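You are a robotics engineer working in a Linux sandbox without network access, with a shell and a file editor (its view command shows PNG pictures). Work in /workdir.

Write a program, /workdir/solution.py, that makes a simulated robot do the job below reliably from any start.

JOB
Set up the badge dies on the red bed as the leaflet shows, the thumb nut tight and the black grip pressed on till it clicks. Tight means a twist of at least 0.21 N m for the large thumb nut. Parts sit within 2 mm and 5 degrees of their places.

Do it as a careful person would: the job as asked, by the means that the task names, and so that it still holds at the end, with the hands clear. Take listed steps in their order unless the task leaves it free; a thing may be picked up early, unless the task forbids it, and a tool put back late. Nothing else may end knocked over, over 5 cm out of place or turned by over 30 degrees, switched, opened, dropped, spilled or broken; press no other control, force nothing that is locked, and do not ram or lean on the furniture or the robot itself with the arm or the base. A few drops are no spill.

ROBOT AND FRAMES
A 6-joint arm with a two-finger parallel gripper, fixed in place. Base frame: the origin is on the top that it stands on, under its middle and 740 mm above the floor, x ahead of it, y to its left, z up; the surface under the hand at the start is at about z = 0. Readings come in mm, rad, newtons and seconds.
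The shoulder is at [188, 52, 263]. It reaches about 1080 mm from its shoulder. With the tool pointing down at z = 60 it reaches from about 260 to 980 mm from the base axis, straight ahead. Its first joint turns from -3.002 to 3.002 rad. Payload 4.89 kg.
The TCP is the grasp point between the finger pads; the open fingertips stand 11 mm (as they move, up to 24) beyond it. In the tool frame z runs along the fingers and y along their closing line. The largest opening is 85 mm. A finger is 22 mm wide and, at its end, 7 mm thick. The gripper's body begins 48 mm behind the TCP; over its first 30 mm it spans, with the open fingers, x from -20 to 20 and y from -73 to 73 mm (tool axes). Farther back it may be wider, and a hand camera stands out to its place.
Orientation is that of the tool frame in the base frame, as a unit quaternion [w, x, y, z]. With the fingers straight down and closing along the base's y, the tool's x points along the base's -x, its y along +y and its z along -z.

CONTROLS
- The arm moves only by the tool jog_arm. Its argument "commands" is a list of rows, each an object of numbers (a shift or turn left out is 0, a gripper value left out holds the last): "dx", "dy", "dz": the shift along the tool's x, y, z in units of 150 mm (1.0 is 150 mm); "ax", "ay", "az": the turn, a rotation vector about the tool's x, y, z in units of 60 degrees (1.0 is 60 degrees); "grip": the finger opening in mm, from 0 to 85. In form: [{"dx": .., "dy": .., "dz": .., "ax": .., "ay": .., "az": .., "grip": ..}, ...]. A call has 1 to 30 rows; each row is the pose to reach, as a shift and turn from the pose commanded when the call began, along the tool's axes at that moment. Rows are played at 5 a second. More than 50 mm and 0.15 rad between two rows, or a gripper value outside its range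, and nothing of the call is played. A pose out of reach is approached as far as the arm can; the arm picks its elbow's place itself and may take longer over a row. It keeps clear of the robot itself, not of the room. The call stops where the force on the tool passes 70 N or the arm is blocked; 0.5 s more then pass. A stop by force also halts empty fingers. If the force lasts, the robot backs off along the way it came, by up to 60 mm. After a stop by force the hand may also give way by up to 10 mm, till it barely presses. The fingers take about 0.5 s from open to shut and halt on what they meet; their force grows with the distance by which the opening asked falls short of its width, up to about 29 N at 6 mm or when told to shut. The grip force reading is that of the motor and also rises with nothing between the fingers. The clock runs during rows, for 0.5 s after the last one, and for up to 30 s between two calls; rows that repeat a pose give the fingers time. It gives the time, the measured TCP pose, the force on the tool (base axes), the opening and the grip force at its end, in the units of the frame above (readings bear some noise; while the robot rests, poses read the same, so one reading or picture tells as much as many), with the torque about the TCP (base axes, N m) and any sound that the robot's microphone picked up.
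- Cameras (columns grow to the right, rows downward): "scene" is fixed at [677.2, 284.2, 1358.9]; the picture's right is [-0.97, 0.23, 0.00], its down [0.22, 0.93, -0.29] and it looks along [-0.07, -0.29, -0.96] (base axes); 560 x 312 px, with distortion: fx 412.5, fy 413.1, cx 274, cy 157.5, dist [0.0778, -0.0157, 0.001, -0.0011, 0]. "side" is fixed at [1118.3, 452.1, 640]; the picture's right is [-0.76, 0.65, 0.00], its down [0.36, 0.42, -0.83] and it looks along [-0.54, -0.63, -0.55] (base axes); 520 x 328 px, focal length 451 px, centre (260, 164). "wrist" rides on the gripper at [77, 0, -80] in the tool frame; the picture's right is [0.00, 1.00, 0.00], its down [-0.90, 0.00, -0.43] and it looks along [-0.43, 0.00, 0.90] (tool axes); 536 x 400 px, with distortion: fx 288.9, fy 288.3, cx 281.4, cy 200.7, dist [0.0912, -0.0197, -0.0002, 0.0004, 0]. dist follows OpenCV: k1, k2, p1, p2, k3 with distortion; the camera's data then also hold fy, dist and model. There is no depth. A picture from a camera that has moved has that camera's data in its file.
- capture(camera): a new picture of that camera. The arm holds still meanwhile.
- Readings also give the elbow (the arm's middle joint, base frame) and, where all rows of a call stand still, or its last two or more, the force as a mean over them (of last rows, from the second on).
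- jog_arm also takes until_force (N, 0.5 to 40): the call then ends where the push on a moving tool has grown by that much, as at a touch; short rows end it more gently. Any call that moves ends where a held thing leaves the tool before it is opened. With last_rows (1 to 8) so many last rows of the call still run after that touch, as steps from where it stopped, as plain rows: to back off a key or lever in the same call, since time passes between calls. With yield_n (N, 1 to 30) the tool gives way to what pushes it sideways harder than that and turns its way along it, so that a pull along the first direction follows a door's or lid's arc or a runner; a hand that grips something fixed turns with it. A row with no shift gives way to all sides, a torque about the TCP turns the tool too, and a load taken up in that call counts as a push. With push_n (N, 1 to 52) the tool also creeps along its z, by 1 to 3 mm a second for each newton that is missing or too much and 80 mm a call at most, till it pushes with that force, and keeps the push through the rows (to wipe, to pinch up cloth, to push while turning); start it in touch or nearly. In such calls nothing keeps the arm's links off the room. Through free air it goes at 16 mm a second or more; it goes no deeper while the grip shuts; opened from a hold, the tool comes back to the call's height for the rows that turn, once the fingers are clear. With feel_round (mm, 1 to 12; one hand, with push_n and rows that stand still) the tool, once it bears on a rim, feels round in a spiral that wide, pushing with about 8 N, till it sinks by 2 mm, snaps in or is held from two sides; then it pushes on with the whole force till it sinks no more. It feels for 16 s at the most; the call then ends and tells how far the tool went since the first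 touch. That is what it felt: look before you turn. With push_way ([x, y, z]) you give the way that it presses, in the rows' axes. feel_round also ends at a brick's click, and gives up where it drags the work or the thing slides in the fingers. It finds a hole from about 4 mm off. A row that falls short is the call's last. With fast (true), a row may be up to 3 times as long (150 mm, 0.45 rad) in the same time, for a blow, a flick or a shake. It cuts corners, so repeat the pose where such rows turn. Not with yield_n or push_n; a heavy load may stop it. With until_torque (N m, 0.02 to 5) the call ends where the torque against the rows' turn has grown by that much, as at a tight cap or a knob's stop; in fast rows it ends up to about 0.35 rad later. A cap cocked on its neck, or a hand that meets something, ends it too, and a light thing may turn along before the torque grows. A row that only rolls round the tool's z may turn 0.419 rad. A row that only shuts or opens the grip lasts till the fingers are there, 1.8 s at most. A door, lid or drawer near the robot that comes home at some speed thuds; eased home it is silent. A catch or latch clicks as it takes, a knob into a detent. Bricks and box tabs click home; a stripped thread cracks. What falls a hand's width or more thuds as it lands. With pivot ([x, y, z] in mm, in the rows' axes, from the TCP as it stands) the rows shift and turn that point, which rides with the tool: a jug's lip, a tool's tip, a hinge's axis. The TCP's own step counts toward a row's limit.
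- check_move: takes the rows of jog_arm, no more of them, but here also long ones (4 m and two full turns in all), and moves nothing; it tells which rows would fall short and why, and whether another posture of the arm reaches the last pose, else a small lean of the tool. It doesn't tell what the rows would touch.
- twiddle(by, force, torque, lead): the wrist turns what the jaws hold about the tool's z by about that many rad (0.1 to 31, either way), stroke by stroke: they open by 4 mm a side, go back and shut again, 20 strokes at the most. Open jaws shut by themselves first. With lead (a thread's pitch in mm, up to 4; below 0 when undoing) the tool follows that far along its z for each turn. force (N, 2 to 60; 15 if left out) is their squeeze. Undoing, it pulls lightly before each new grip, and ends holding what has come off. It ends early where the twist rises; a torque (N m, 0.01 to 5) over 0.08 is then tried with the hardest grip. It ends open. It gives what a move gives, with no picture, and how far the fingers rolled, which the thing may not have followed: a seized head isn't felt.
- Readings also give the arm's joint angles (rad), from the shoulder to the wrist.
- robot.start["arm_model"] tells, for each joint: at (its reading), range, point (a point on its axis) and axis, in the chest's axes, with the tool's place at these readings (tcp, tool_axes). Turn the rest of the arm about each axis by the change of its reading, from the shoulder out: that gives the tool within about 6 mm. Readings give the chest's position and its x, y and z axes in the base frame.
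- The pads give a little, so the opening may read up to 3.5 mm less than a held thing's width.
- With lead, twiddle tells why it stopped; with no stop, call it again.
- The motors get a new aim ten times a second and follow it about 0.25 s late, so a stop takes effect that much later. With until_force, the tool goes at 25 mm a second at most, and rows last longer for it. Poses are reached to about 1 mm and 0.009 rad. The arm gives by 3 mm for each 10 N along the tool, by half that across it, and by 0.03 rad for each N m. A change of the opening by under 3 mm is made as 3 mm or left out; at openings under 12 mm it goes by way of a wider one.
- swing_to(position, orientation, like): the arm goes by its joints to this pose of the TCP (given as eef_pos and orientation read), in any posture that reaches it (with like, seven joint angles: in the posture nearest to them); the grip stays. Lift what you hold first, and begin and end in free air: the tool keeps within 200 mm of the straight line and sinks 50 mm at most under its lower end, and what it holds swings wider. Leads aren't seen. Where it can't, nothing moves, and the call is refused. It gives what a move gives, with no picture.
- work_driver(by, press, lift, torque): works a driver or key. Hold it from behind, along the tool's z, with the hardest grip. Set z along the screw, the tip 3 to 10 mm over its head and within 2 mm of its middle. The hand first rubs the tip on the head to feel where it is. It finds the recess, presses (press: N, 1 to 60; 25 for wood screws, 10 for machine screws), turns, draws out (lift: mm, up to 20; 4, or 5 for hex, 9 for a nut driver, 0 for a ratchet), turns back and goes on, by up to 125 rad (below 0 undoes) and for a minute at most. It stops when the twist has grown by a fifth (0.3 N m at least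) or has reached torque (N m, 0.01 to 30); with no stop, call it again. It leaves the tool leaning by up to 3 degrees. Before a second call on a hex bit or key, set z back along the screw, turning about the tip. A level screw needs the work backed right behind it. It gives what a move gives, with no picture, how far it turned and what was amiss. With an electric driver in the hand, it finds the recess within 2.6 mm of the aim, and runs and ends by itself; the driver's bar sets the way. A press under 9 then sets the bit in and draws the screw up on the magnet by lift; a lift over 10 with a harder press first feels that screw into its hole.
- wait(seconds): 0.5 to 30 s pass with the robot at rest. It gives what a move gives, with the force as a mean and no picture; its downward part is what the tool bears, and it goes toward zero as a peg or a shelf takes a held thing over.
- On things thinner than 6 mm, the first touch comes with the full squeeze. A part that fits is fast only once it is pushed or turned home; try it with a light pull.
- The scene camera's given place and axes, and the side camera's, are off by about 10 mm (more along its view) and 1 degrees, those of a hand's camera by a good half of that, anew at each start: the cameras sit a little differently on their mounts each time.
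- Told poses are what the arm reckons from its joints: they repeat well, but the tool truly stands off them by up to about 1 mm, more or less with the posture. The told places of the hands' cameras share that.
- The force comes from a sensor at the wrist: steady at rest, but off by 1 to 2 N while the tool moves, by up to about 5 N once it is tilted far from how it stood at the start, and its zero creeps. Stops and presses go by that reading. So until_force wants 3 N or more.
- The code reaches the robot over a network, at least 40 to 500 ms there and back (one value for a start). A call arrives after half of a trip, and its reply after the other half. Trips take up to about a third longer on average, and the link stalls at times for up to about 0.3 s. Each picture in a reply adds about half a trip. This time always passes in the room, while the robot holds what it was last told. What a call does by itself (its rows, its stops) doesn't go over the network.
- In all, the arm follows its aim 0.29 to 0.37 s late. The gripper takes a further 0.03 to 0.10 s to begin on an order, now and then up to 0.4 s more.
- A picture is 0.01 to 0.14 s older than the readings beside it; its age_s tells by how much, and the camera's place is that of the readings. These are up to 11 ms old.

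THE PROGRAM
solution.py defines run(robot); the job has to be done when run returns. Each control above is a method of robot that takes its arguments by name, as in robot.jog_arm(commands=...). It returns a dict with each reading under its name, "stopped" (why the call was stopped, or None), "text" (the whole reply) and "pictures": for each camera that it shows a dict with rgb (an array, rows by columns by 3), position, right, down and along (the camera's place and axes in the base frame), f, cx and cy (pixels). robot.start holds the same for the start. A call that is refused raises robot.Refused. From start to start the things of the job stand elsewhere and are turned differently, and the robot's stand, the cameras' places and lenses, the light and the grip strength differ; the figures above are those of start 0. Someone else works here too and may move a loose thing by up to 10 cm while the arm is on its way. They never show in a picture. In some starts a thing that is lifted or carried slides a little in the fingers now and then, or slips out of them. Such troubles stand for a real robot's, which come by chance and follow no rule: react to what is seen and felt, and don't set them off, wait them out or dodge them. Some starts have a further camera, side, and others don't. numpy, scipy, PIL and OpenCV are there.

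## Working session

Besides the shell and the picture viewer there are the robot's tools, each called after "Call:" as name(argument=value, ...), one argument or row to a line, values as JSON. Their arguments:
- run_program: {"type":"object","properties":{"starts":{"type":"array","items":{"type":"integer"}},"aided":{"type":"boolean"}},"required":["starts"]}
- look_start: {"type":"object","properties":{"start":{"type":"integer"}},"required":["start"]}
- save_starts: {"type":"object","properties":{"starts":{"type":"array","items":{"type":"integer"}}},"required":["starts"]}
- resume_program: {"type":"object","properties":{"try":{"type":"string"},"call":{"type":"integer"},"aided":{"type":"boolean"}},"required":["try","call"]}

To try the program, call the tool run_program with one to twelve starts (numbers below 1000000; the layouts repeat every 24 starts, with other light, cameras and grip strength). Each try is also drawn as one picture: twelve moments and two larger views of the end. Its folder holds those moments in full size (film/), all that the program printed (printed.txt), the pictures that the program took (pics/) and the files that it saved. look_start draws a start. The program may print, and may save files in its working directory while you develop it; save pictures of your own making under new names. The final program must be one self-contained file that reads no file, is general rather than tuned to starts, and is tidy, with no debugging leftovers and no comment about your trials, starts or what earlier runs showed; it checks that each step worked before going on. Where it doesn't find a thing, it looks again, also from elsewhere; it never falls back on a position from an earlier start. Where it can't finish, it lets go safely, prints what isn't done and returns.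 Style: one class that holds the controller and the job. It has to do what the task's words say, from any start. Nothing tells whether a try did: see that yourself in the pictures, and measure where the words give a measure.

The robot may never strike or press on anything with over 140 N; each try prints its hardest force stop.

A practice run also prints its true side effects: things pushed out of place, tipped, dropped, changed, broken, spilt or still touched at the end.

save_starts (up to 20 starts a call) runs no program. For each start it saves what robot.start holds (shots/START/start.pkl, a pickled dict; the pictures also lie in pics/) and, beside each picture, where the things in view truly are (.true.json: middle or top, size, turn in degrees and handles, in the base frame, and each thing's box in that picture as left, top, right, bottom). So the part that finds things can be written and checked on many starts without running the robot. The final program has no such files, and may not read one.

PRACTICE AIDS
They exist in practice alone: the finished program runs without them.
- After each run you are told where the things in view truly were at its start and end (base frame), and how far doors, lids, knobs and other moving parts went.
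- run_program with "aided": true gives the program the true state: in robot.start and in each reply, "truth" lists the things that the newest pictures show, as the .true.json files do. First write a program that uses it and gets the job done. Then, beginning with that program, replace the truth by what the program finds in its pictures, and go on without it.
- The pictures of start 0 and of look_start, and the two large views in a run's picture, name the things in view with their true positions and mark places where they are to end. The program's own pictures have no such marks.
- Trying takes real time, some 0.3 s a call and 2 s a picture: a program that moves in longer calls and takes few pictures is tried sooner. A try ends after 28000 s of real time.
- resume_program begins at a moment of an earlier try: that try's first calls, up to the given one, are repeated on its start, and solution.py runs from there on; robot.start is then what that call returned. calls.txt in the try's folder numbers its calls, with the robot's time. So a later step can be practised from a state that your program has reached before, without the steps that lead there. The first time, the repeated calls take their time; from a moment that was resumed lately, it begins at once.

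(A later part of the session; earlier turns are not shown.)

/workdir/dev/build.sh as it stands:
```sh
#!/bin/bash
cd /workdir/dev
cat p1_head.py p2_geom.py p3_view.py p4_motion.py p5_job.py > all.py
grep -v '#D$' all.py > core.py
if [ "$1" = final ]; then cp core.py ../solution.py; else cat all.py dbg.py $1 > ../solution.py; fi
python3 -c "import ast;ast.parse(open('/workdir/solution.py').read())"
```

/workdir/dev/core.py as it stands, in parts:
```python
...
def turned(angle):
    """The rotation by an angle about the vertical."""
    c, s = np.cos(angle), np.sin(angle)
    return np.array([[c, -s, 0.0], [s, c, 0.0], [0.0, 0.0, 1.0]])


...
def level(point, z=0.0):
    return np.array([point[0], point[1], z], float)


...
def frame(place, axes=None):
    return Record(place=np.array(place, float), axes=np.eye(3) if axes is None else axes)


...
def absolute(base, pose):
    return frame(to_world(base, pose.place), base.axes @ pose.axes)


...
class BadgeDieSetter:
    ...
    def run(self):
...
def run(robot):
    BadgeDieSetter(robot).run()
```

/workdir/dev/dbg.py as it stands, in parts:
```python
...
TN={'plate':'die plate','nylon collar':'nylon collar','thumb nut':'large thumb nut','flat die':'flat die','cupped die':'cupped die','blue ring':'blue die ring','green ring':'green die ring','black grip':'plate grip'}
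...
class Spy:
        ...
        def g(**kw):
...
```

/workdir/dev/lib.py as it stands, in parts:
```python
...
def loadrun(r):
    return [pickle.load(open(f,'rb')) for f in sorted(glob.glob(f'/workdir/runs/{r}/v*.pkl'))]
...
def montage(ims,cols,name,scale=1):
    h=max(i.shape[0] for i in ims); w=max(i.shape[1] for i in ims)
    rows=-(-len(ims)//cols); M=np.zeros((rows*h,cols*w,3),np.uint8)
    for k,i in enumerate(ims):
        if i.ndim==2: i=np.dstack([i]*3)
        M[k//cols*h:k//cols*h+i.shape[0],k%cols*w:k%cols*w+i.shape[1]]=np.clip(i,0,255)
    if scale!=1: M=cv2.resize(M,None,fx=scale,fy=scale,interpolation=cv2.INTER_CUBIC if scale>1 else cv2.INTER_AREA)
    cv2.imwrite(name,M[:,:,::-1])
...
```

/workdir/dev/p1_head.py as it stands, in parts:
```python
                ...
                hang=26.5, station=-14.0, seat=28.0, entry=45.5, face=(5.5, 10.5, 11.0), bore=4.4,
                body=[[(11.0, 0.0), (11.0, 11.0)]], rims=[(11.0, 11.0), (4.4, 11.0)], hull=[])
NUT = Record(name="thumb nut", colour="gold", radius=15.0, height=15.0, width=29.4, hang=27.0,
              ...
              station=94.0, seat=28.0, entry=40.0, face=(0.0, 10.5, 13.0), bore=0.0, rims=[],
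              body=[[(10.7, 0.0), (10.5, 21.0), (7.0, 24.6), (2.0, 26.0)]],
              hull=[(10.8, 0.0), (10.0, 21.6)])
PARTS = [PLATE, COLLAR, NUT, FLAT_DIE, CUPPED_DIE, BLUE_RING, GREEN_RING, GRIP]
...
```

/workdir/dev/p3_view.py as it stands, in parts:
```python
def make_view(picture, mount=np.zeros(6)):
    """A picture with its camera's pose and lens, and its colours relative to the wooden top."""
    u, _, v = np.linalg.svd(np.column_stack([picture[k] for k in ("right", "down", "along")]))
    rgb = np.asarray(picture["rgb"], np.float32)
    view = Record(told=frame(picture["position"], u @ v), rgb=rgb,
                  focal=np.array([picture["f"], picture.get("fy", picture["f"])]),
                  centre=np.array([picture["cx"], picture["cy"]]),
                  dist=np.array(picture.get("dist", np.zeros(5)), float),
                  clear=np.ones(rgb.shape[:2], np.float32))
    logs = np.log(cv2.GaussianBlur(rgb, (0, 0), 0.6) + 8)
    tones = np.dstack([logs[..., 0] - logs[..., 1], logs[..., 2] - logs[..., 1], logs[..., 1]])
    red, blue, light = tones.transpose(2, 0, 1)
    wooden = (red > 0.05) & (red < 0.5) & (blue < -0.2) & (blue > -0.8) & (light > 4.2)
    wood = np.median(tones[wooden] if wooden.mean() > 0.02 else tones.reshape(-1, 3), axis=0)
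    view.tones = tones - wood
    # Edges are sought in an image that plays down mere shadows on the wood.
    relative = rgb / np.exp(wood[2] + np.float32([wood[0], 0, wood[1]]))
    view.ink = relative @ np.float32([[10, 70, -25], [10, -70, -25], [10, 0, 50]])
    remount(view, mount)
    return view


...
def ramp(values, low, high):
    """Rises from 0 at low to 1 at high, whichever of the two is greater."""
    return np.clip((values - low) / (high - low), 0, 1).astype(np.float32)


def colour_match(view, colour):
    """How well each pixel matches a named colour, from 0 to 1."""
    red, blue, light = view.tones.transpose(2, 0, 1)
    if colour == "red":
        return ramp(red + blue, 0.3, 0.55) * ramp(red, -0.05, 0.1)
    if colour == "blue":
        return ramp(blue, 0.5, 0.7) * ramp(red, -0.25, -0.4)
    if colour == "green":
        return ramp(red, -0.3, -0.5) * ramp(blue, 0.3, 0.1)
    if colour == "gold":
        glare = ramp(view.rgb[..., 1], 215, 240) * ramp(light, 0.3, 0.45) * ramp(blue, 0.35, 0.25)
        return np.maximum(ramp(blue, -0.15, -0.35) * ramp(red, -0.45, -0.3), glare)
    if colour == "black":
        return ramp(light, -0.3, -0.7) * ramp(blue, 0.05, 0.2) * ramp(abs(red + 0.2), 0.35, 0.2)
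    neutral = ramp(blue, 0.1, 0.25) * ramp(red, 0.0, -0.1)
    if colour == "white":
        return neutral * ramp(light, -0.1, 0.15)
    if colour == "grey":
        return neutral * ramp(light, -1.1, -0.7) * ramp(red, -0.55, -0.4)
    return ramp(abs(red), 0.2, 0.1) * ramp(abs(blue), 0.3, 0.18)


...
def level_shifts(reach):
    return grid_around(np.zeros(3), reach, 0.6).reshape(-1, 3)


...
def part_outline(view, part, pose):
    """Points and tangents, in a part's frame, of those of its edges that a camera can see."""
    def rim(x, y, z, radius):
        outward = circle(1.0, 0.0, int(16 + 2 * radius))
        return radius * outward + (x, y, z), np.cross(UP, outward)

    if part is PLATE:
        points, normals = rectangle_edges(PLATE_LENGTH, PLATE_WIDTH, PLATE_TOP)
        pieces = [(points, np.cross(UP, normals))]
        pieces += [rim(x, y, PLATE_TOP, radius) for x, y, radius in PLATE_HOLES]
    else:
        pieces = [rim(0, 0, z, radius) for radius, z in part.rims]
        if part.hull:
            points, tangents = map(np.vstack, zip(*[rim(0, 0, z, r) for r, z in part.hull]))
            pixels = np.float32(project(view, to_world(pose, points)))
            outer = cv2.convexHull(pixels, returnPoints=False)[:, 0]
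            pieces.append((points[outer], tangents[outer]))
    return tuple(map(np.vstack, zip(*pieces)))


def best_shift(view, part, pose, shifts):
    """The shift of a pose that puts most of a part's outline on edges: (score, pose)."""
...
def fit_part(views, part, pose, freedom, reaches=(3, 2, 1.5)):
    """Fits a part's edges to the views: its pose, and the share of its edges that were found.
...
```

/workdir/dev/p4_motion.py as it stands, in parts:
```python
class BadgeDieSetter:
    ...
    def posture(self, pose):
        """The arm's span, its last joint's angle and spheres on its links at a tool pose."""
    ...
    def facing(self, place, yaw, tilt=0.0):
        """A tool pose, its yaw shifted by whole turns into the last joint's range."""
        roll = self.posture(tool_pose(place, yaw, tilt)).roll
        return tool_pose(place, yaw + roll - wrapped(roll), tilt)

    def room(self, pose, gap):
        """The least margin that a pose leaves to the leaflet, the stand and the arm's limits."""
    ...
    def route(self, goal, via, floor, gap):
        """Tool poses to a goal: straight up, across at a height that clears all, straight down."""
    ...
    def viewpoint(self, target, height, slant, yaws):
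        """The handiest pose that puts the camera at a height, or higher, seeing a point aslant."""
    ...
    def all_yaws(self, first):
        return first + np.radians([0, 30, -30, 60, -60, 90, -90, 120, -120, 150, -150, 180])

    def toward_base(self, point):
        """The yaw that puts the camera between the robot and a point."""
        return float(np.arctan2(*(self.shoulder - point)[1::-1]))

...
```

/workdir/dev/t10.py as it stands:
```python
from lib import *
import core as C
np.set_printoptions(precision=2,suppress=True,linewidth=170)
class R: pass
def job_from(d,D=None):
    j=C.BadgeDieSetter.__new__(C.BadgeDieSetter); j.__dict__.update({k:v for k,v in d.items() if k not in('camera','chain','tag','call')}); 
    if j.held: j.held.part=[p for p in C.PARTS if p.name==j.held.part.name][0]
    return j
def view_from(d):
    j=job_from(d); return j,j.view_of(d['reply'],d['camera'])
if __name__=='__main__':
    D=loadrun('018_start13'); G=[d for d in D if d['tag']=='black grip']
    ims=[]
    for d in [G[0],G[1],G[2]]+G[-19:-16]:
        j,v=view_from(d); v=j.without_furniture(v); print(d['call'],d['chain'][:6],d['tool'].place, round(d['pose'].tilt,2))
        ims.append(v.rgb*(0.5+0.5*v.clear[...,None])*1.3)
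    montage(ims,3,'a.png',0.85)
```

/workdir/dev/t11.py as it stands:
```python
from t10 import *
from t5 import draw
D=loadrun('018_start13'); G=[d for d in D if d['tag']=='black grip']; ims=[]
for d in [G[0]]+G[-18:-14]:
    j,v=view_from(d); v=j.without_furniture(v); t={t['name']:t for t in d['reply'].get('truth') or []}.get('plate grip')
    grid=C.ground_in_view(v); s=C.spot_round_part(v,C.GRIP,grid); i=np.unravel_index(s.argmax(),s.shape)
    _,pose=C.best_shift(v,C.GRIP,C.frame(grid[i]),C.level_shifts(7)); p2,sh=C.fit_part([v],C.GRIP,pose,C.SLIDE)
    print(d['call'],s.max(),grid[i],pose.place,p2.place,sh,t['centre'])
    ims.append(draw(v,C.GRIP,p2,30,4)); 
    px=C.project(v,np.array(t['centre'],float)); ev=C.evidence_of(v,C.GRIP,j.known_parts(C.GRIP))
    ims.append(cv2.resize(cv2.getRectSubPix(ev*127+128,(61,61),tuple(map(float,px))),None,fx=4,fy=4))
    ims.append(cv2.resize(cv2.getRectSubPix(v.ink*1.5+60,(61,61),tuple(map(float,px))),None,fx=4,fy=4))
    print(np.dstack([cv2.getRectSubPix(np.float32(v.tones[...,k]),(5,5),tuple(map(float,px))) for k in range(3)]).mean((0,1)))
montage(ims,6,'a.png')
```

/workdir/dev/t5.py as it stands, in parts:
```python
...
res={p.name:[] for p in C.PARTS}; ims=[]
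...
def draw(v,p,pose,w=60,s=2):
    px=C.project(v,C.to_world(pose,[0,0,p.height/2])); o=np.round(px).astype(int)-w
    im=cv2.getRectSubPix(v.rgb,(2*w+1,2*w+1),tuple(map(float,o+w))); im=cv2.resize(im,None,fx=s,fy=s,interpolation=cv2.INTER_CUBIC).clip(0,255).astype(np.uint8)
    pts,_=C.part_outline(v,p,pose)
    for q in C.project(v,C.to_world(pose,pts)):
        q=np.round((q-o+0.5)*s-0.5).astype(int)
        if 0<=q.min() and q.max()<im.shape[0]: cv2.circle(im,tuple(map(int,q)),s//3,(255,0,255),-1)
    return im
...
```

View /workdir/dev/a.png

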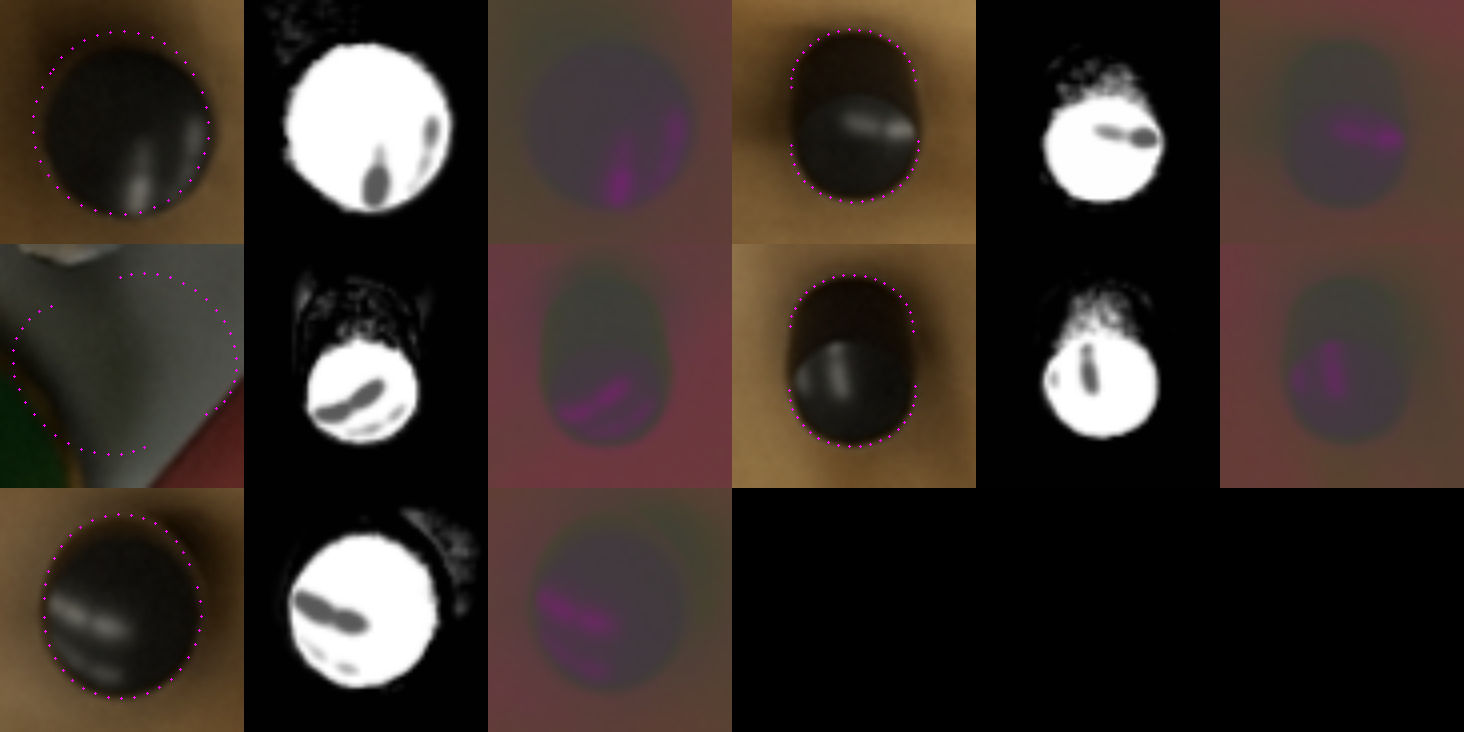

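```bash
cd /workdir/dev && cat > t12.py <<'EOF'
from t10 import *
from t5 import draw
import os
def kind(d):
    c=d['chain']
    if 'inspect' in c: return 'insp_above' if 'look_from_above' in c else 'insp_close'
    if 'check_hold' in c: return 'hold'
    if 'search' in c or 'find_fallen' in c: return None
    if 'hover_over' in c: return 'above' if 'look_from_above' in c else 'hover'
    if 'pick_up' in c: return 'gripped'
def collect(name,pattern='01[78]_*'):
    out=[]
    for r in sorted(os.path.basename(p) for p in glob.glob('/workdir/runs/'+pattern)):
        for d in loadrun(r):
            if d['tag']==name and kind(d):
                t={t['name']:t for t in d['reply'].get('truth') or []}.get(TN[name])
                if t and t['tilt']<3: j,v=view_from(d); v.kind=kind(d); v.t=t; v.run=r; v.j=j; v.call=d['call']; out.append(v)
    return out
if __name__=='__main__':
    V=collect('black grip'); P=C.GRIP
    models={'old':([],[(10.8,0),(10.0,21.6)]),'rim':([(10.0,21.6)],[]),'both':([(10.0,21.6)],[(10.8,0),(10.0,21.6)]),'rim22':([(9.8,22.5)],[]),'rim20':([(10.3,20)],[])}
    for m,(rims,hull) in models.items():
        P.rims,P.hull=rims,hull; res={}; ims=[]
        for v in V:
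            c=np.array(v.t['centre'],float)-[0,0,13]
            _,p=C.best_shift(v,P,C.frame(c),C.level_shifts(3)); p,sh=C.fit_part([v],P,p,C.SLIDE)
            res.setdefault(v.kind,[]).append([sh,*((p.place-c)@v.tool.axes)[:2]])
            if m=='both' and v.run[-2:] in('13','t6','18','20'): ims.append(draw(v,P,p,36,3))
        print(m)
        for k,a in res.items(): a=np.array(a); print('  ',k,len(a),'share',np.percentile(a[:,0],[0,20,50]),'err',a[:,1:].mean(0),a[:,1:].std(0))
        if ims: montage(ims[:28],7,'a.png')
EOF
python3 t12.py
```

```text
old
   above 50 share [0.39 0.43 0.49] err [ 0.57 -0.38] [0.46 0.58]
   hover 24 share [0.58 0.78 0.88] err [-0.71 -0.06] [0.58 0.44]
   gripped 22 share [0.48 0.74 0.88] err [-1.24 -0.09] [0.68 0.64]
   hold 17 share [0.87 1.01 1.08] err [-1.26 -0.19] [0.65 0.46]
   insp_close 16 share [0.69 0.82 0.88] err [-1.07 -0.09] [0.42 0.37]
   insp_above 16 share [0.41 0.59 0.66] err [-0.12  0.33] [0.42 0.6 ]
rim
   above 50 share [0.39 0.44 0.54] err [ 0.42 -0.29] [0.45 0.58]
   hover 24 share [0.44 0.53 0.58] err [-0.72 -0.14] [0.61 0.46]
   gripped 22 share [0.54 0.58 0.59] err [-1.28 -0.13] [0.7  0.67]
   hold 17 share [0.48 0.52 0.54] err [-1.21 -0.16] [0.68 0.49]
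   insp_close 16 share [0.5  0.53 0.56] err [-1.22 -0.21] [0.44 0.38]
   insp_above 16 share [0.42 0.53 0.67] err [-0.36  0.19] [0.36 0.62]
both
   above 50 share [0.35 0.44 0.52] err [ 0.52 -0.32] [0.44 0.6 ]
   hover 24 share [0.58 0.69 0.73] err [-0.7  -0.08] [0.58 0.44]
   gripped 22 share [0.52 0.69 0.76] err [-1.25 -0.1 ] [0.7  0.64]
   hold 17 share [0.67 0.75 0.84] err [-1.23 -0.17] [0.66 0.48]
   insp_close 16 share [0.61 0.68 0.71] err [-1.11 -0.12] [0.42 0.37]
   insp_above 16 share [0.42 0.52 0.64] err [-0.23  0.28] [0.42 0.6 ]
rim22
   above 50 share [0.4  0.51 0.61] err [ 0.37 -0.35] [0.49 0.45]
   hover 24 share [0.54 0.65 0.67] err [-0.31 -0.13] [0.54 0.44]
   gripped 22 share [0.57 0.58 0.61] err [-0.59 -0.13] [0.6  0.63]
   hold 17 share [0.5  0.5  0.57] err [-0.5  -0.16] [0.67 0.46]
   insp_close 16 share [0.57 0.6  0.64] err [-0.68 -0.16] [0.43 0.36]
   insp_above 16 share [0.4  0.49 0.59] err [-0.46  0.11] [0.37 0.6 ]
rim20
   above 50 share [0.36 0.42 0.5 ] err [ 0.75 -0.3 ] [0.42 0.56]
   hover 24 share [0.44 0.46 0.5 ] err [-1.51 -0.14] [0.75 0.47]
   gripped 22 share [0.54 0.55 0.59] err [-2.57 -0.15] [0.91 0.73]
   hold 17 share [0.42 0.52 0.55] err [-2.53 -0.16] [0.72 0.53]
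   insp_close 16 share [0.47 0.47 0.5 ] err [-2.15 -0.23] [0.42 0.39]
   insp_above 16 share [0.42 0.53 0.64] err [-0.22  0.21] [0.42 0.56]
```

View /workdir/dev/a.png

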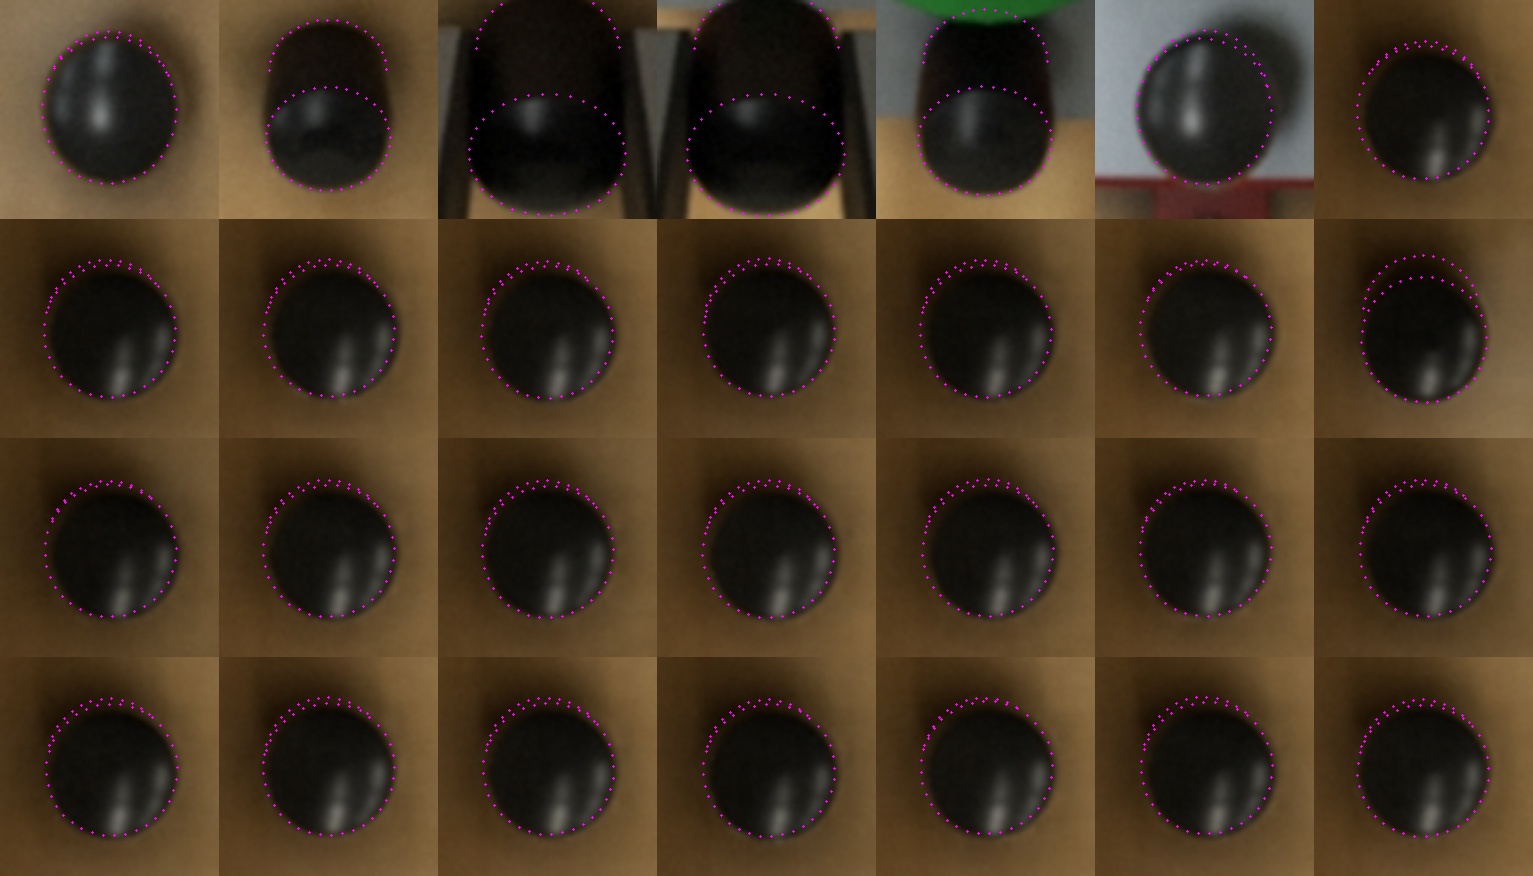

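```bash
cd /workdir/dev && cat > t13.py <<'EOF'
from t12 import *
def evaluate(P,V,pr=True):
    res={}
    for v in V:
        c=np.array(v.t['centre'],float)-[0,0,P.height/2]
        if v.kind!='hold': c[2]=P.seat if 'insp' in v.kind else 0
        ax=C.turned(np.radians(v.t['yaw']))
        _,p=C.best_shift(v,P,C.frame(c,ax),C.level_shifts(2)); p,sh=C.fit_part([v],P,p,C.SLIDE)
        res.setdefault(v.kind,[]).append([sh,*((p.place-c)@v.tool.axes)[:2]])
    print('  ',' | '.join(f"{k[:7]} {np.min(a[:,0]):.2f} {np.median(a[:,0]):.2f} x{a[:,1].mean():+.2f}" for k,a in ((k,np.array(a)) for k,a in res.items())))
if __name__=='__main__':
    for P in C.PARTS:
        print(P.name); V=collect(P.name); evaluate(P,V)
    for top in [(9.6,22.5),(9.3,23),(9.0,23.5),(9.5,23.2),(9.2,22.5)]:
        for foot in (10.8,11.1):
            P.hull=[(foot,0),top]; print(P.hull); evaluate(P,V)
EOF
python3 t13.py
```

```text
plate
   above 0.88 0.98 x-0.15 | hover 0.72 0.97 x-0.40 | gripped 0.71 0.93 x-0.45 | hold 0.77 0.97 x-0.42 | insp_cl 0.57 0.89 x-0.39 | insp_ab 0.75 0.90 x-0.04
nylon collar
   above 0.90 1.00 x+0.15 | hover 0.82 0.94 x+0.03 | gripped 0.66 0.89 x+0.17 | hold 0.48 0.61 x-0.61 | insp_cl 0.65 0.77 x+0.12 | insp_ab 0.60 0.68 x+0.03
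thumb nut
   above 0.94 0.99 x-0.12 | hover 0.86 0.99 x-0.35 | gripped 0.83 1.00 x-0.44 | hold 0.96 1.00 x-0.37 | insp_cl 0.72 0.96 x-0.25 | insp_ab 0.86 0.97 x-0.05
flat die
   above 0.90 0.99 x+0.02 | hover 0.90 0.99 x-0.36 | gripped 0.77 0.97 x-0.46 | hold 0.61 0.99 x-0.42 | insp_cl 0.83 0.97 x-0.49 | insp_ab 0.81 0.88 x-0.10
cupped die
   above 0.73 0.89 x+0.12 | hover 0.61 0.80 x-0.01 | gripped 0.57 0.70 x+0.02 | hold 0.65 0.76 x-0.33 | insp_cl 0.59 0.66 x-0.23 | insp_ab 0.81 0.92 x-0.07
blue ring
   above 0.75 0.84 x+0.10 | hover 0.71 0.88 x-0.13 | gripped 0.65 0.73 x-0.30 | hold 0.57 0.78 x-0.25 | insp_cl 0.50 0.74 x-0.18 | insp_ab 0.63 0.73 x-0.08
green ring
   above 0.77 0.89 x-0.11 | hover 0.73 0.88 x-0.07 | gripped 0.55 0.74 x-0.23 | hold 0.60 0.77 x-0.25 | insp_cl 0.55 0.76 x-0.13 | insp_ab 0.70 0.80 x-0.10
black grip
   above 0.37 0.51 x+0.59 | hover 0.61 0.87 x-0.72 | gripped 0.52 0.93 x-1.24 | hold 0.96 1.07 x-1.27 | insp_cl 0.69 0.87 x-1.08 | insp_ab 0.43 0.67 x-0.14
[(10.8, 0), (9.6, 22.5)]
   above 0.39 0.54 x+0.34 | hover 0.58 0.84 x-0.61 | gripped 0.54 0.87 x-0.93 | hold 0.59 1.00 x-1.10 | insp_cl 0.74 0.91 x-0.93 | insp_ab 0.47 0.59 x-0.29
[(11.1, 0), (9.6, 22.5)]
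   above 0.37 0.51 x+0.32 | hover 0.55 0.73 x-0.70 | gripped 0.48 0.67 x-0.97 | hold 0.56 0.78 x-1.48 | insp_cl 0.64 0.91 x-1.10 | insp_ab 0.50 0.62 x-0.42
[(10.8, 0), (9.3, 23)]
   above 0.47 0.58 x+0.08 | hover 0.59 0.85 x-0.65 | gripped 0.54 0.78 x-0.82 | hold 0.59 0.86 x-1.17 | insp_cl 0.71 0.89 x-0.92 | insp_ab 0.43 0.52 x-0.39
[(11.1, 0), (9.3, 23)]
   above 0.46 0.55 x+0.02 | hover 0.53 0.75 x-0.79 | gripped 0.46 0.61 x-0.93 | hold 0.64 0.79 x-1.56 | insp_cl 0.63 0.91 x-1.13 | insp_ab 0.42 0.55 x-0.57
[(10.8, 0), (9.0, 23.5)]
   above 0.49 0.58 x-0.27 | hover 0.57 0.78 x-0.69 | gripped 0.47 0.64 x-0.78 | hold 0.60 0.83 x-1.15 | insp_cl 0.70 0.86 x-0.90 | insp_ab 0.41 0.50 x-0.44
[(11.1, 0), (9.0, 23.5)]
   above 0.46 0.58 x-0.28 | hover 0.53 0.68 x-0.87 | gripped 0.52 0.62 x-0.81 | hold 0.57 0.70 x-1.56 | insp_cl 0.58 0.80 x-1.15 | insp_ab 0.44 0.55 x-0.68
[(10.8, 0), (9.5, 23.2)]
   above 0.39 0.57 x+0.32 | hover 0.58 0.67 x-0.24 | gripped 0.50 0.65 x-0.34 | hold 0.62 0.71 x-1.13 | insp_cl 0.68 0.84 x-0.60 | insp_ab 0.46 0.58 x-0.28
[(11.1, 0), (9.5, 23.2)]
   above 0.44 0.53 x+0.31 | hover 0.47 0.59 x-0.35 | gripped 0.50 0.58 x-0.30 | hold 0.57 0.71 x-1.55 | insp_cl 0.50 0.65 x-0.61 | insp_ab 0.50 0.62 x-0.44
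[(10.8, 0), (9.2, 22.5)]
   above 0.46 0.60 x-0.16 | hover 0.58 0.84 x-0.94 | gripped 0.50 0.86 x-1.29 | hold 0.87 1.04 x-1.29 | insp_cl 0.70 0.88 x-1.24 | insp_ab 0.43 0.52 x-0.43
[(11.1, 0), (9.2, 22.5)]
   above 0.47 0.56 x-0.17 | hover 0.54 0.84 x-1.10 | gripped 0.52 0.88 x-1.43 | hold 0.70 1.00 x-1.60 | insp_cl 0.71 0.92 x-1.40 | insp_ab 0.41 0.55 x-0.63
```

```bash
cd /workdir/dev && cat > t14.py <<'EOF'
from t13 import *
P=C.GRIP; V=collect(P.name)
for top in [(9.5,22.8),(9.3,23),(9.3,23.4)]:
    for foot in ((10.5,0),(10.2,0),(10.5,1.0)):
        P.hull=[foot,top]; print(P.hull); evaluate(P,V)
P=C.COLLAR; V=collect(P.name); ims=[]
for v in V:
    if v.kind in('gripped','hold','insp_close') and v.run[-2:] in('15','11','t9','13'):
        pose=C.absolute(v.tool,v.j.held.seen) if v.kind=='hold' else C.fit_part([v],P,C.frame(C.level(v.t['centre'],P.seat if 'insp' in v.kind else 0)),C.SLIDE)[0]
        ims.append(draw(v,P,pose,48,3))
montage(ims[:15],5,'a.png')
EOF
python3 t14.py
```

```text
[(10.5, 0), (9.5, 22.8)]
   above 0.43 0.59 x+0.31 | hover 0.57 0.83 x-0.42 | gripped 0.54 0.85 x-0.70 | hold 0.72 1.04 x-0.71 | insp_cl 0.68 0.84 x-0.72 | insp_ab 0.38 0.51 x-0.18
[(10.2, 0), (9.5, 22.8)]
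   above 0.49 0.59 x+0.32 | hover 0.57 0.77 x-0.31 | gripped 0.48 0.78 x-0.61 | hold 0.75 0.91 x-0.57 | insp_cl 0.61 0.73 x-0.60 | insp_ab 0.39 0.49 x+0.02
[(10.5, 1.0), (9.5, 22.8)]
   above 0.45 0.59 x+0.31 | hover 0.57 0.84 x-0.26 | gripped 0.54 0.86 x-0.52 | hold 0.81 1.04 x-0.44 | insp_cl 0.58 0.79 x-0.54 | insp_ab 0.38 0.54 x-0.19
[(10.5, 0), (9.3, 23)]
   above 0.47 0.59 x+0.11 | hover 0.58 0.81 x-0.50 | gripped 0.50 0.85 x-0.75 | hold 0.72 1.03 x-0.76 | insp_cl 0.70 0.83 x-0.77 | insp_ab 0.33 0.51 x-0.20
[(10.2, 0), (9.3, 23)]
   above 0.50 0.62 x+0.13 | hover 0.51 0.75 x-0.38 | gripped 0.48 0.78 x-0.65 | hold 0.82 0.91 x-0.59 | insp_cl 0.54 0.69 x-0.66 | insp_ab 0.36 0.47 x+0.07
[(10.5, 1.0), (9.3, 23)]
   above 0.47 0.59 x+0.11 | hover 0.61 0.84 x-0.33 | gripped 0.50 0.85 x-0.56 | hold 0.75 1.00 x-0.45 | insp_cl 0.57 0.72 x-0.59 | insp_ab 0.39 0.49 x-0.17
[(10.5, 0), (9.3, 23.4)]
   above 0.47 0.59 x+0.17 | hover 0.61 0.83 x-0.31 | gripped 0.40 0.73 x-0.35 | hold 0.63 0.80 x-0.57 | insp_cl 0.71 0.84 x-0.56 | insp_ab 0.41 0.49 x-0.13
[(10.2, 0), (9.3, 23.4)]
   above 0.50 0.61 x+0.19 | hover 0.59 0.74 x-0.19 | gripped 0.48 0.77 x-0.33 | hold 0.67 0.93 x-0.32 | insp_cl 0.65 0.75 x-0.44 | insp_ab 0.36 0.48 x+0.01
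[(10.5, 1.0), (9.3, 23.4)]
   above 0.49 0.58 x+0.16 | hover 0.55 0.84 x-0.15 | gripped 0.50 0.88 x-0.28 | hold 0.78 1.07 x-0.25 | insp_cl 0.73 0.84 x-0.38 | insp_ab 0.41 0.49 x-0.14
```

View /workdir/dev/a.png

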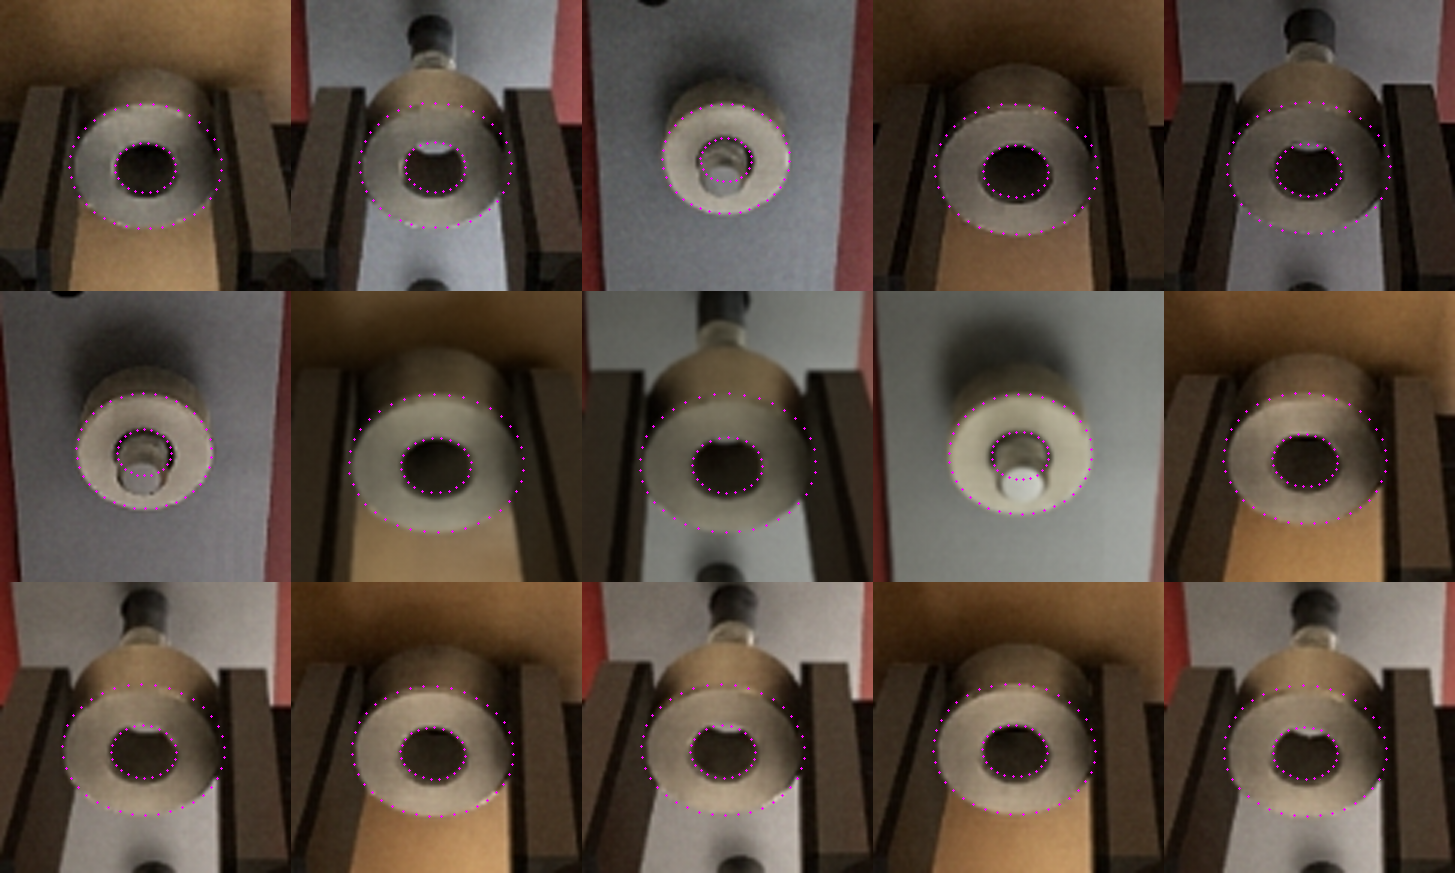

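```bash
cd /workdir/dev && cat > t15.py <<'EOF'
from t13 import *
P=C.GRIP; V=collect(P.name); P.hull=[(10.5,1.0),(9.3,23.4)]
for v in V: v.ink0=v.ink
for w in (0,6,12,25):
    for v in V: v.ink=np.dstack([v.ink0,w*cv2.GaussianBlur(C.colour_match(v,'black'),(0,0),0.7)])
    print('w',w); evaluate(P,V)
for k in (0.3,0.6,1.0):
    for v in V: v.ink=v.ink0*np.float32(np.clip(np.exp(-cv2.GaussianBlur(v.tones[...,2],(0,0),6)*k),1,4))[...,None]
    print('gain',k); evaluate(P,V)
P=C.COLLAR; V=collect(P.name)
for rims,hull in [([(11,11),(4.4,11)],[]),([(11,11),(4.65,11)],[]),([(10.8,11),(4.65,11)],[]),([(10.8,11)],[]),([(10.8,11),(4.65,11)],[(10.9,0),(10.8,11)]),([(10.6,11),(4.7,11)],[])]:
    P.rims,P.hull=rims,hull; print(rims,hull); evaluate(P,V)
EOF
python3 t15.py
```

```text
w 0
   above 0.49 0.58 x+0.16 | hover 0.55 0.84 x-0.15 | gripped 0.50 0.88 x-0.28 | hold 0.78 1.07 x-0.25 | insp_cl 0.73 0.84 x-0.38 | insp_ab 0.41 0.49 x-0.14
w 6
   above 0.51 0.64 x-0.20 | hover 0.58 0.84 x-0.14 | gripped 0.50 0.89 x-0.27 | hold 0.82 1.07 x-0.24 | insp_cl 0.70 0.84 x-0.40 | insp_ab 0.39 0.54 x-0.25
w 12
   above 0.46 0.60 x-0.26 | hover 0.58 0.84 x-0.13 | gripped 0.50 0.89 x-0.27 | hold 0.88 1.07 x-0.23 | insp_cl 0.68 0.81 x-0.47 | insp_ab 0.33 0.54 x-0.37
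w 25
   above 0.49 0.61 x-0.27 | hover 0.53 0.84 x-0.07 | gripped 0.50 0.86 x-0.30 | hold 0.70 0.96 x-0.17 | insp_cl 0.54 0.81 x-0.54 | insp_ab 0.50 0.54 x-0.70
gain 0.3
   above 0.47 0.67 x+0.11 | hover 0.68 0.89 x-0.15 | gripped 0.75 1.05 x-0.28 | hold 0.81 1.11 x-0.25 | insp_cl 0.79 0.89 x-0.37 | insp_ab 0.41 0.57 x-0.14
gain 0.6
   above 0.51 0.70 x+0.09 | hover 0.68 0.92 x-0.15 | gripped 0.86 1.09 x-0.28 | hold 0.79 1.11 x-0.25 | insp_cl 0.82 0.89 x-0.37 | insp_ab 0.43 0.63 x-0.32
gain 1.0
   above 0.51 0.73 x+0.12 | hover 0.76 0.93 x-0.15 | gripped 0.86 1.11 x-0.27 | hold 0.75 1.11 x-0.26 | insp_cl 0.82 0.92 x-0.38 | insp_ab 0.50 0.73 x-0.31
[(11, 11), (4.4, 11)] []
   above 0.90 1.00 x+0.15 | hover 0.82 0.94 x+0.03 | gripped 0.66 0.89 x+0.17 | hold 0.48 0.61 x-0.61 | insp_cl 0.65 0.77 x+0.12 | insp_ab 0.60 0.68 x+0.03
[(11, 11), (4.65, 11)] []
   above 0.75 0.94 x+0.15 | hover 0.84 0.94 x-0.03 | gripped 0.53 0.74 x-0.05 | hold 0.56 0.64 x-0.75 | insp_cl 0.73 0.83 x+0.08 | insp_ab 0.73 0.87 x+0.00
[(10.8, 11), (4.65, 11)] []
   above 0.61 0.87 x+0.17 | hover 0.79 0.94 x-0.12 | gripped 0.60 0.79 x-0.22 | hold 0.53 0.70 x-0.68 | insp_cl 0.55 0.81 x+0.06 | insp_ab 0.69 0.87 x+0.02
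[(10.8, 11)] []
   above 0.59 1.00 x+0.19 | hover 0.81 0.97 x-0.08 | gripped 0.48 0.86 x-0.08 | hold 0.57 0.70 x-0.40 | insp_cl 0.65 0.97 x+0.03 | insp_ab 0.73 0.97 x+0.01
[(10.8, 11), (4.65, 11)] [(10.9, 0), (10.8, 11)]
   above 0.65 0.92 x+0.16 | hover 0.79 0.92 x-0.19 | gripped 0.62 0.85 x-0.24 | hold 0.65 0.73 x-0.53 | insp_cl 0.60 0.80 x-0.11 | insp_ab 0.84 0.91 x-0.01
[(10.6, 11), (4.7, 11)] []
   above 0.47 0.56 x+0.28 | hover 0.50 0.84 x-0.26 | gripped 0.48 0.94 x-0.38 | hold 0.67 0.86 x-0.59 | insp_cl 0.53 0.63 x-0.06 | insp_ab 0.50 0.63 x+0.02
```

```bash
cd /workdir/dev && cat > ed.py <<'EOF'
def sub(f,a,b):
    s=open(f).read(); assert s.count(a)==1,(f,a,s.count(a)); open(f,'w').write(s.replace(a,b))
def cut(f,a,b,new):
    s=open(f).read(); assert s.count(a)==1,(f,a,s.count(a)); i=s.index(a); j=s.index(b,i); open(f,'w').write(s[:i]+new+s[j:])
EOF
python3 - <<'EOF'
from ed import *
sub('p1_head.py','hull=[(10.8, 0.0), (10.0, 21.6)])','hull=[(10.5, 1.0), (9.3, 23.4)])')
sub('p1_head.py','body=[[(10.7, 0.0), (10.5, 21.0), (7.0, 24.6), (2.0, 26.0)]]','body=[[(10.7, 0.0), (9.6, 22.5), (6.5, 25.0), (2.0, 26.0)]]')
sub('p1_head.py','rims=[(11.0, 11.0), (4.4, 11.0)], hull=[])','rims=[(10.9, 11.0), (4.55, 11.0)],\n                hull=[(10.9, 0.0), (10.9, 11.0)])')
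sub('p3_view.py','''    # Edges are sought in an image that plays down mere shadows on the wood.
    relative = rgb / np.exp(wood[2] + np.float32([wood[0], 0, wood[1]]))
''','''    # Edges are sought in an image that plays down mere shadows on the wood and lifts dark places.
    dimness = np.clip(cv2.GaussianBlur(view.tones[..., 2], (0, 0), 6), -1.5, 0)[..., None]
    relative = rgb / np.exp(wood[2] + 0.8 * dimness + np.float32([wood[0], 0, wood[1]]))
''')
sub('p3_view.py','''        return ramp(light, -0.3, -0.7) * ramp(blue, 0.05, 0.2) * ramp(abs(red + 0.2), 0.35, 0.2)
''','''        dark = np.maximum(ramp(light, -0.3, -0.7) * ramp(blue, 0.05, 0.2),
                          ramp(light, -1.1, -1.4) * ramp(blue, -0.3, -0.15))
        return dark * ramp(abs(red + 0.1), 0.45, 0.3)
''')
sub('p3_view.py','''    if part.hull:
        column''','''    if part.height > 20:
        column''')
EOF
./build.sh; cat > t16.py <<'EOF'
from t13 import *
for P in C.PARTS:
    print(P.name); V=collect(P.name); evaluate(P,V)
EOF
python3 t16.py; python3 t11.py
```

```text
plate
   above 0.89 0.98 x-0.14 | hover 0.72 0.97 x-0.41 | gripped 0.69 0.91 x-0.45 | hold 0.76 0.96 x-0.42 | insp_cl 0.50 0.90 x-0.40 | insp_ab 0.61 0.90 x-0.00
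nylon collar
   above 0.81 0.99 x+0.16 | hover 0.87 0.94 x-0.08 | gripped 0.67 0.80 x-0.09 | hold 0.54 0.66 x-0.44 | insp_cl 0.64 0.82 x-0.00 | insp_ab 0.76 0.82 x+0.01
thumb nut
   above 0.86 0.96 x-0.12 | hover 0.80 0.99 x-0.33 | gripped 0.71 0.98 x-0.43 | hold 0.90 0.98 x-0.36 | insp_cl 0.65 0.94 x-0.24 | insp_ab 0.90 0.97 x-0.02
flat die
   above 0.91 0.98 x+0.02 | hover 0.93 0.98 x-0.35 | gripped 0.77 0.97 x-0.45 | hold 0.53 0.99 x-0.43 | insp_cl 0.86 0.98 x-0.49 | insp_ab 0.83 0.91 x-0.10
cupped die
   above 0.70 0.92 x+0.12 | hover 0.64 0.79 x-0.01 | gripped 0.55 0.73 x+0.03 | hold 0.68 0.78 x-0.34 | insp_cl 0.63 0.68 x-0.23 | insp_ab 0.82 0.92 x-0.07
blue ring
   above 0.74 0.84 x+0.11 | hover 0.72 0.87 x-0.01 | gripped 0.60 0.73 x-0.18 | hold 0.63 0.79 x-0.05 | insp_cl 0.43 0.73 x-0.14 | insp_ab 0.63 0.73 x-0.09
green ring
   above 0.70 0.83 x-0.06 | hover 0.73 0.87 x-0.04 | gripped 0.57 0.75 x-0.22 | hold 0.68 0.78 x-0.20 | insp_cl 0.53 0.72 x-0.15 | insp_ab 0.69 0.77 x-0.10
black grip
   above 0.47 0.73 x+0.11 | hover 0.71 0.95 x-0.15 | gripped 0.89 1.10 x-0.27 | hold 0.75 1.11 x-0.25 | insp_cl 0.82 0.92 x-0.37 | insp_ab 0.42 0.69 x-0.32
172 0.8751903 [269.17 -26.25   0.  ] [269.17 -26.25   0.  ] [268.71 -26.53   0.  ] 0.6486486486486487 [269.0, -26.0, 13.0]
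[-0.21  0.33 -1.42]
571 0.90869254 [471.43 -36.17   0.  ] [470.83 -33.77   0.  ] [470.72 -33.77   0.  ] 1.0 [470.0, -33.0, 13.0]
[-0.24  0.4  -0.79]
573 0.8868992 [468.59 -36.97   0.  ] [470.39 -33.37   0.  ] [470.58 -33.52   0.  ] 0.972972972972973 [470.0, -33.0, 13.0]
[-0.18  0.29 -1.38]
576 0.9054705 [469.26 -34.46   0.  ] [470.46 -33.86   0.  ] [470.45 -33.84   0.  ] 0.9736842105263158 [470.0, -33.0, 13.0]
[-0.21  0.38 -0.72]
579 0.82240075 [470.32 -32.89   0.  ] [470.32 -34.09   0.  ] [470.08 -33.72   0.  ] 0.6486486486486487 [470.0, -33.0, 13.0]
[-0.2   0.34 -0.88]
```

View /workdir/dev/a.png

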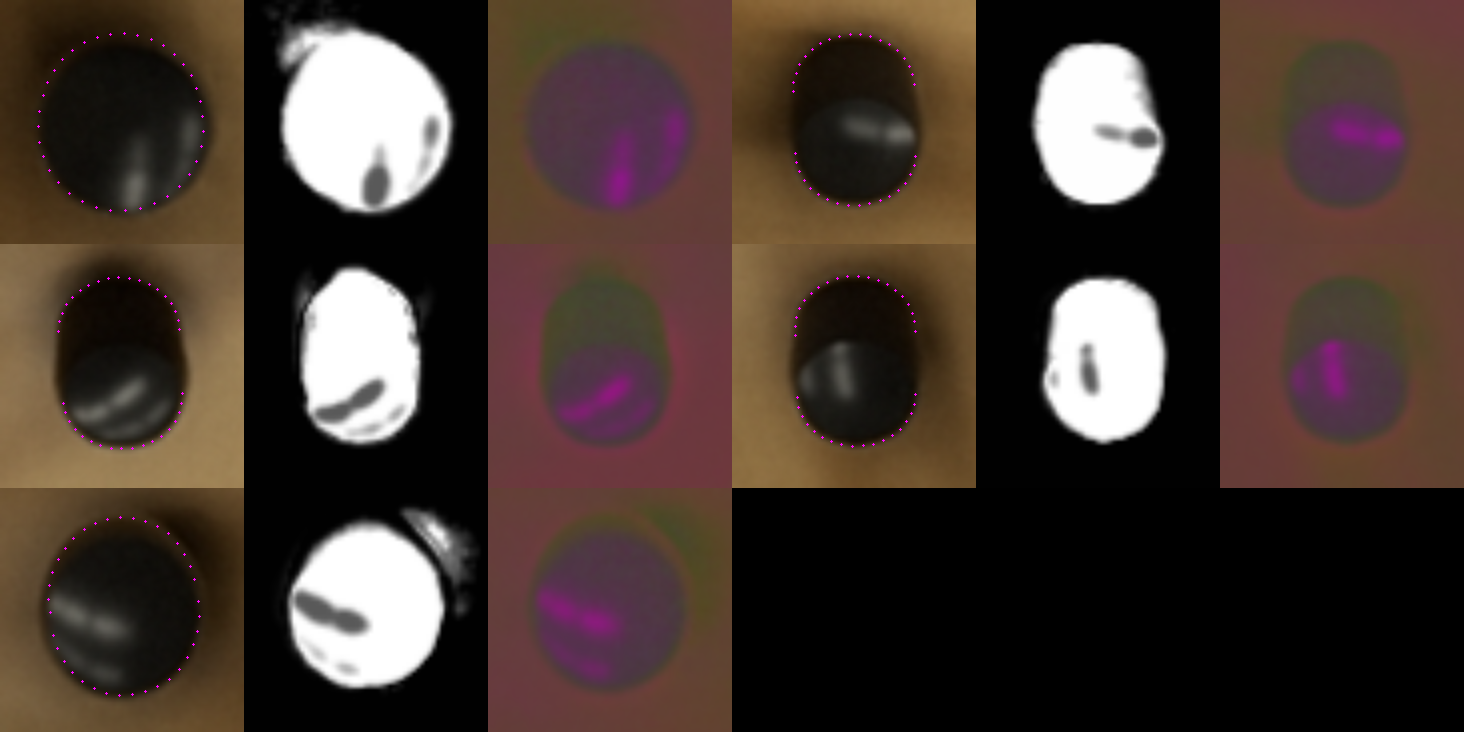

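```bash
cd /workdir/dev && cat ../runs/018_start8/calls.txt | cut -c1-200; cat > t17.py <<'EOF'
from t10 import *
import os
d=loadrun('018_start8')[0]; j=job_from(d); print(j.pose.place,j.pose.yaw,j.pose.tilt)
# margins to the limits along all routes flown so far are not saved; probe this one
mid=C.frame([480,-180,0],C.turned(0.05))
for spot in ([190,-200,0],[230,-220,0],[260,-250,0]):
    spot=np.array(spot,float); g=j.viewpoint(spot,405,0.15,j.all_yaws(j.toward_base(spot)))
    j.pose=j.facing(np.array([493,-202,325.]),j.toward_base(np.array([493,-202,325.])))
    print('goal',g.place,g.yaw,g.tilt,'from',j.pose.yaw)
    for p in j.route(g,[],0,85)[::3]: a=j.posture(p); print('   ',p.place,round(a.span),round(a.roll,2),round(a.lean),round(j.room(p,85)))
EOF
python3 t17.py
```

```text
1 2.1 s jog_arm
2 6.8 s jog_arm
3 7.2 s capture
4 9.2 s jog_arm
5 10.5 s jog_arm
[ 493.48 -201.85  325.  ] 2.7057156811824083 0
goal [ 403.19 -188.81  346.54] 0.05242487083400871 0.25 from 2.7050034324420573
    [ 493. -202.  325.] 470 -0.28 14 139
    [ 484.02 -200.68  327.15] 458 -0.03 30 137
    [ 470.55 -198.7   330.38] 443 0.36 50 137
    [ 457.08 -196.73  333.61] 435 0.77 64 138
    [ 443.61 -194.75  336.85] 434 1.18 71 139
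    [ 430.13 -192.77  340.08] 441 1.59 70 139
    [ 416.66 -190.79  343.31] 453 1.99 65 138
    [ 403.19 -188.81  346.54] 467 2.37 58 138
    [ 403.19 -188.81  346.54] 467 2.37 58 138
goal [ 276.96 -280.81  346.54] -0.9131923896432457 0.25 from 2.7050034324420573
    [ 493. -202.  325.] 470 -0.28 14 139
    [ 477.   -207.84  326.6 ] 457 -0.05 32 137
    [ 452.99 -216.59  328.99] 440 0.31 55 137
    [ 428.99 -225.35  331.38] 428 0.67 74 134
    [ 404.98 -234.11  333.77] 421 1.04 87 133
    [ 380.98 -242.86  336.17] 421 1.4 94 132
    [ 356.98 -251.62  338.56] 426 1.76 96 129
    [ 332.97 -260.38  340.95] 434 2.11 94 123
    [ 308.97 -269.13  343.35] 443 2.43 91 115
    [ 284.96 -277.89  345.74] 450 2.73 90 105
    [ 276.96 -280.81  346.54] 451 2.82 90 101
goal [ 347.76 -284.31  325.  ] -0.3727005590072374 0 from 2.7050034324420573
    [ 493. -202.  325.] 470 -0.28 14 139
    [ 480.37 -209.16  325.  ] 464 -0.05 23 137
    [ 461.43 -219.89  325.  ] 454 0.31 36 135
    [ 442.48 -230.63  325.  ] 446 0.66 48 136
    [ 423.54 -241.37  325.  ] 438 1.01 59 131
    [ 404.59 -252.1   325.  ] 431 1.36 69 128
    [ 385.65 -262.84  325.  ] 425 1.71 79 126
    [ 366.71 -273.58  325.  ] 419 2.05 87 119
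    [ 347.76 -284.31  325.  ] 414 2.4 95 114
    [ 347.76 -284.31  325.  ] 414 2.4 95 114
```

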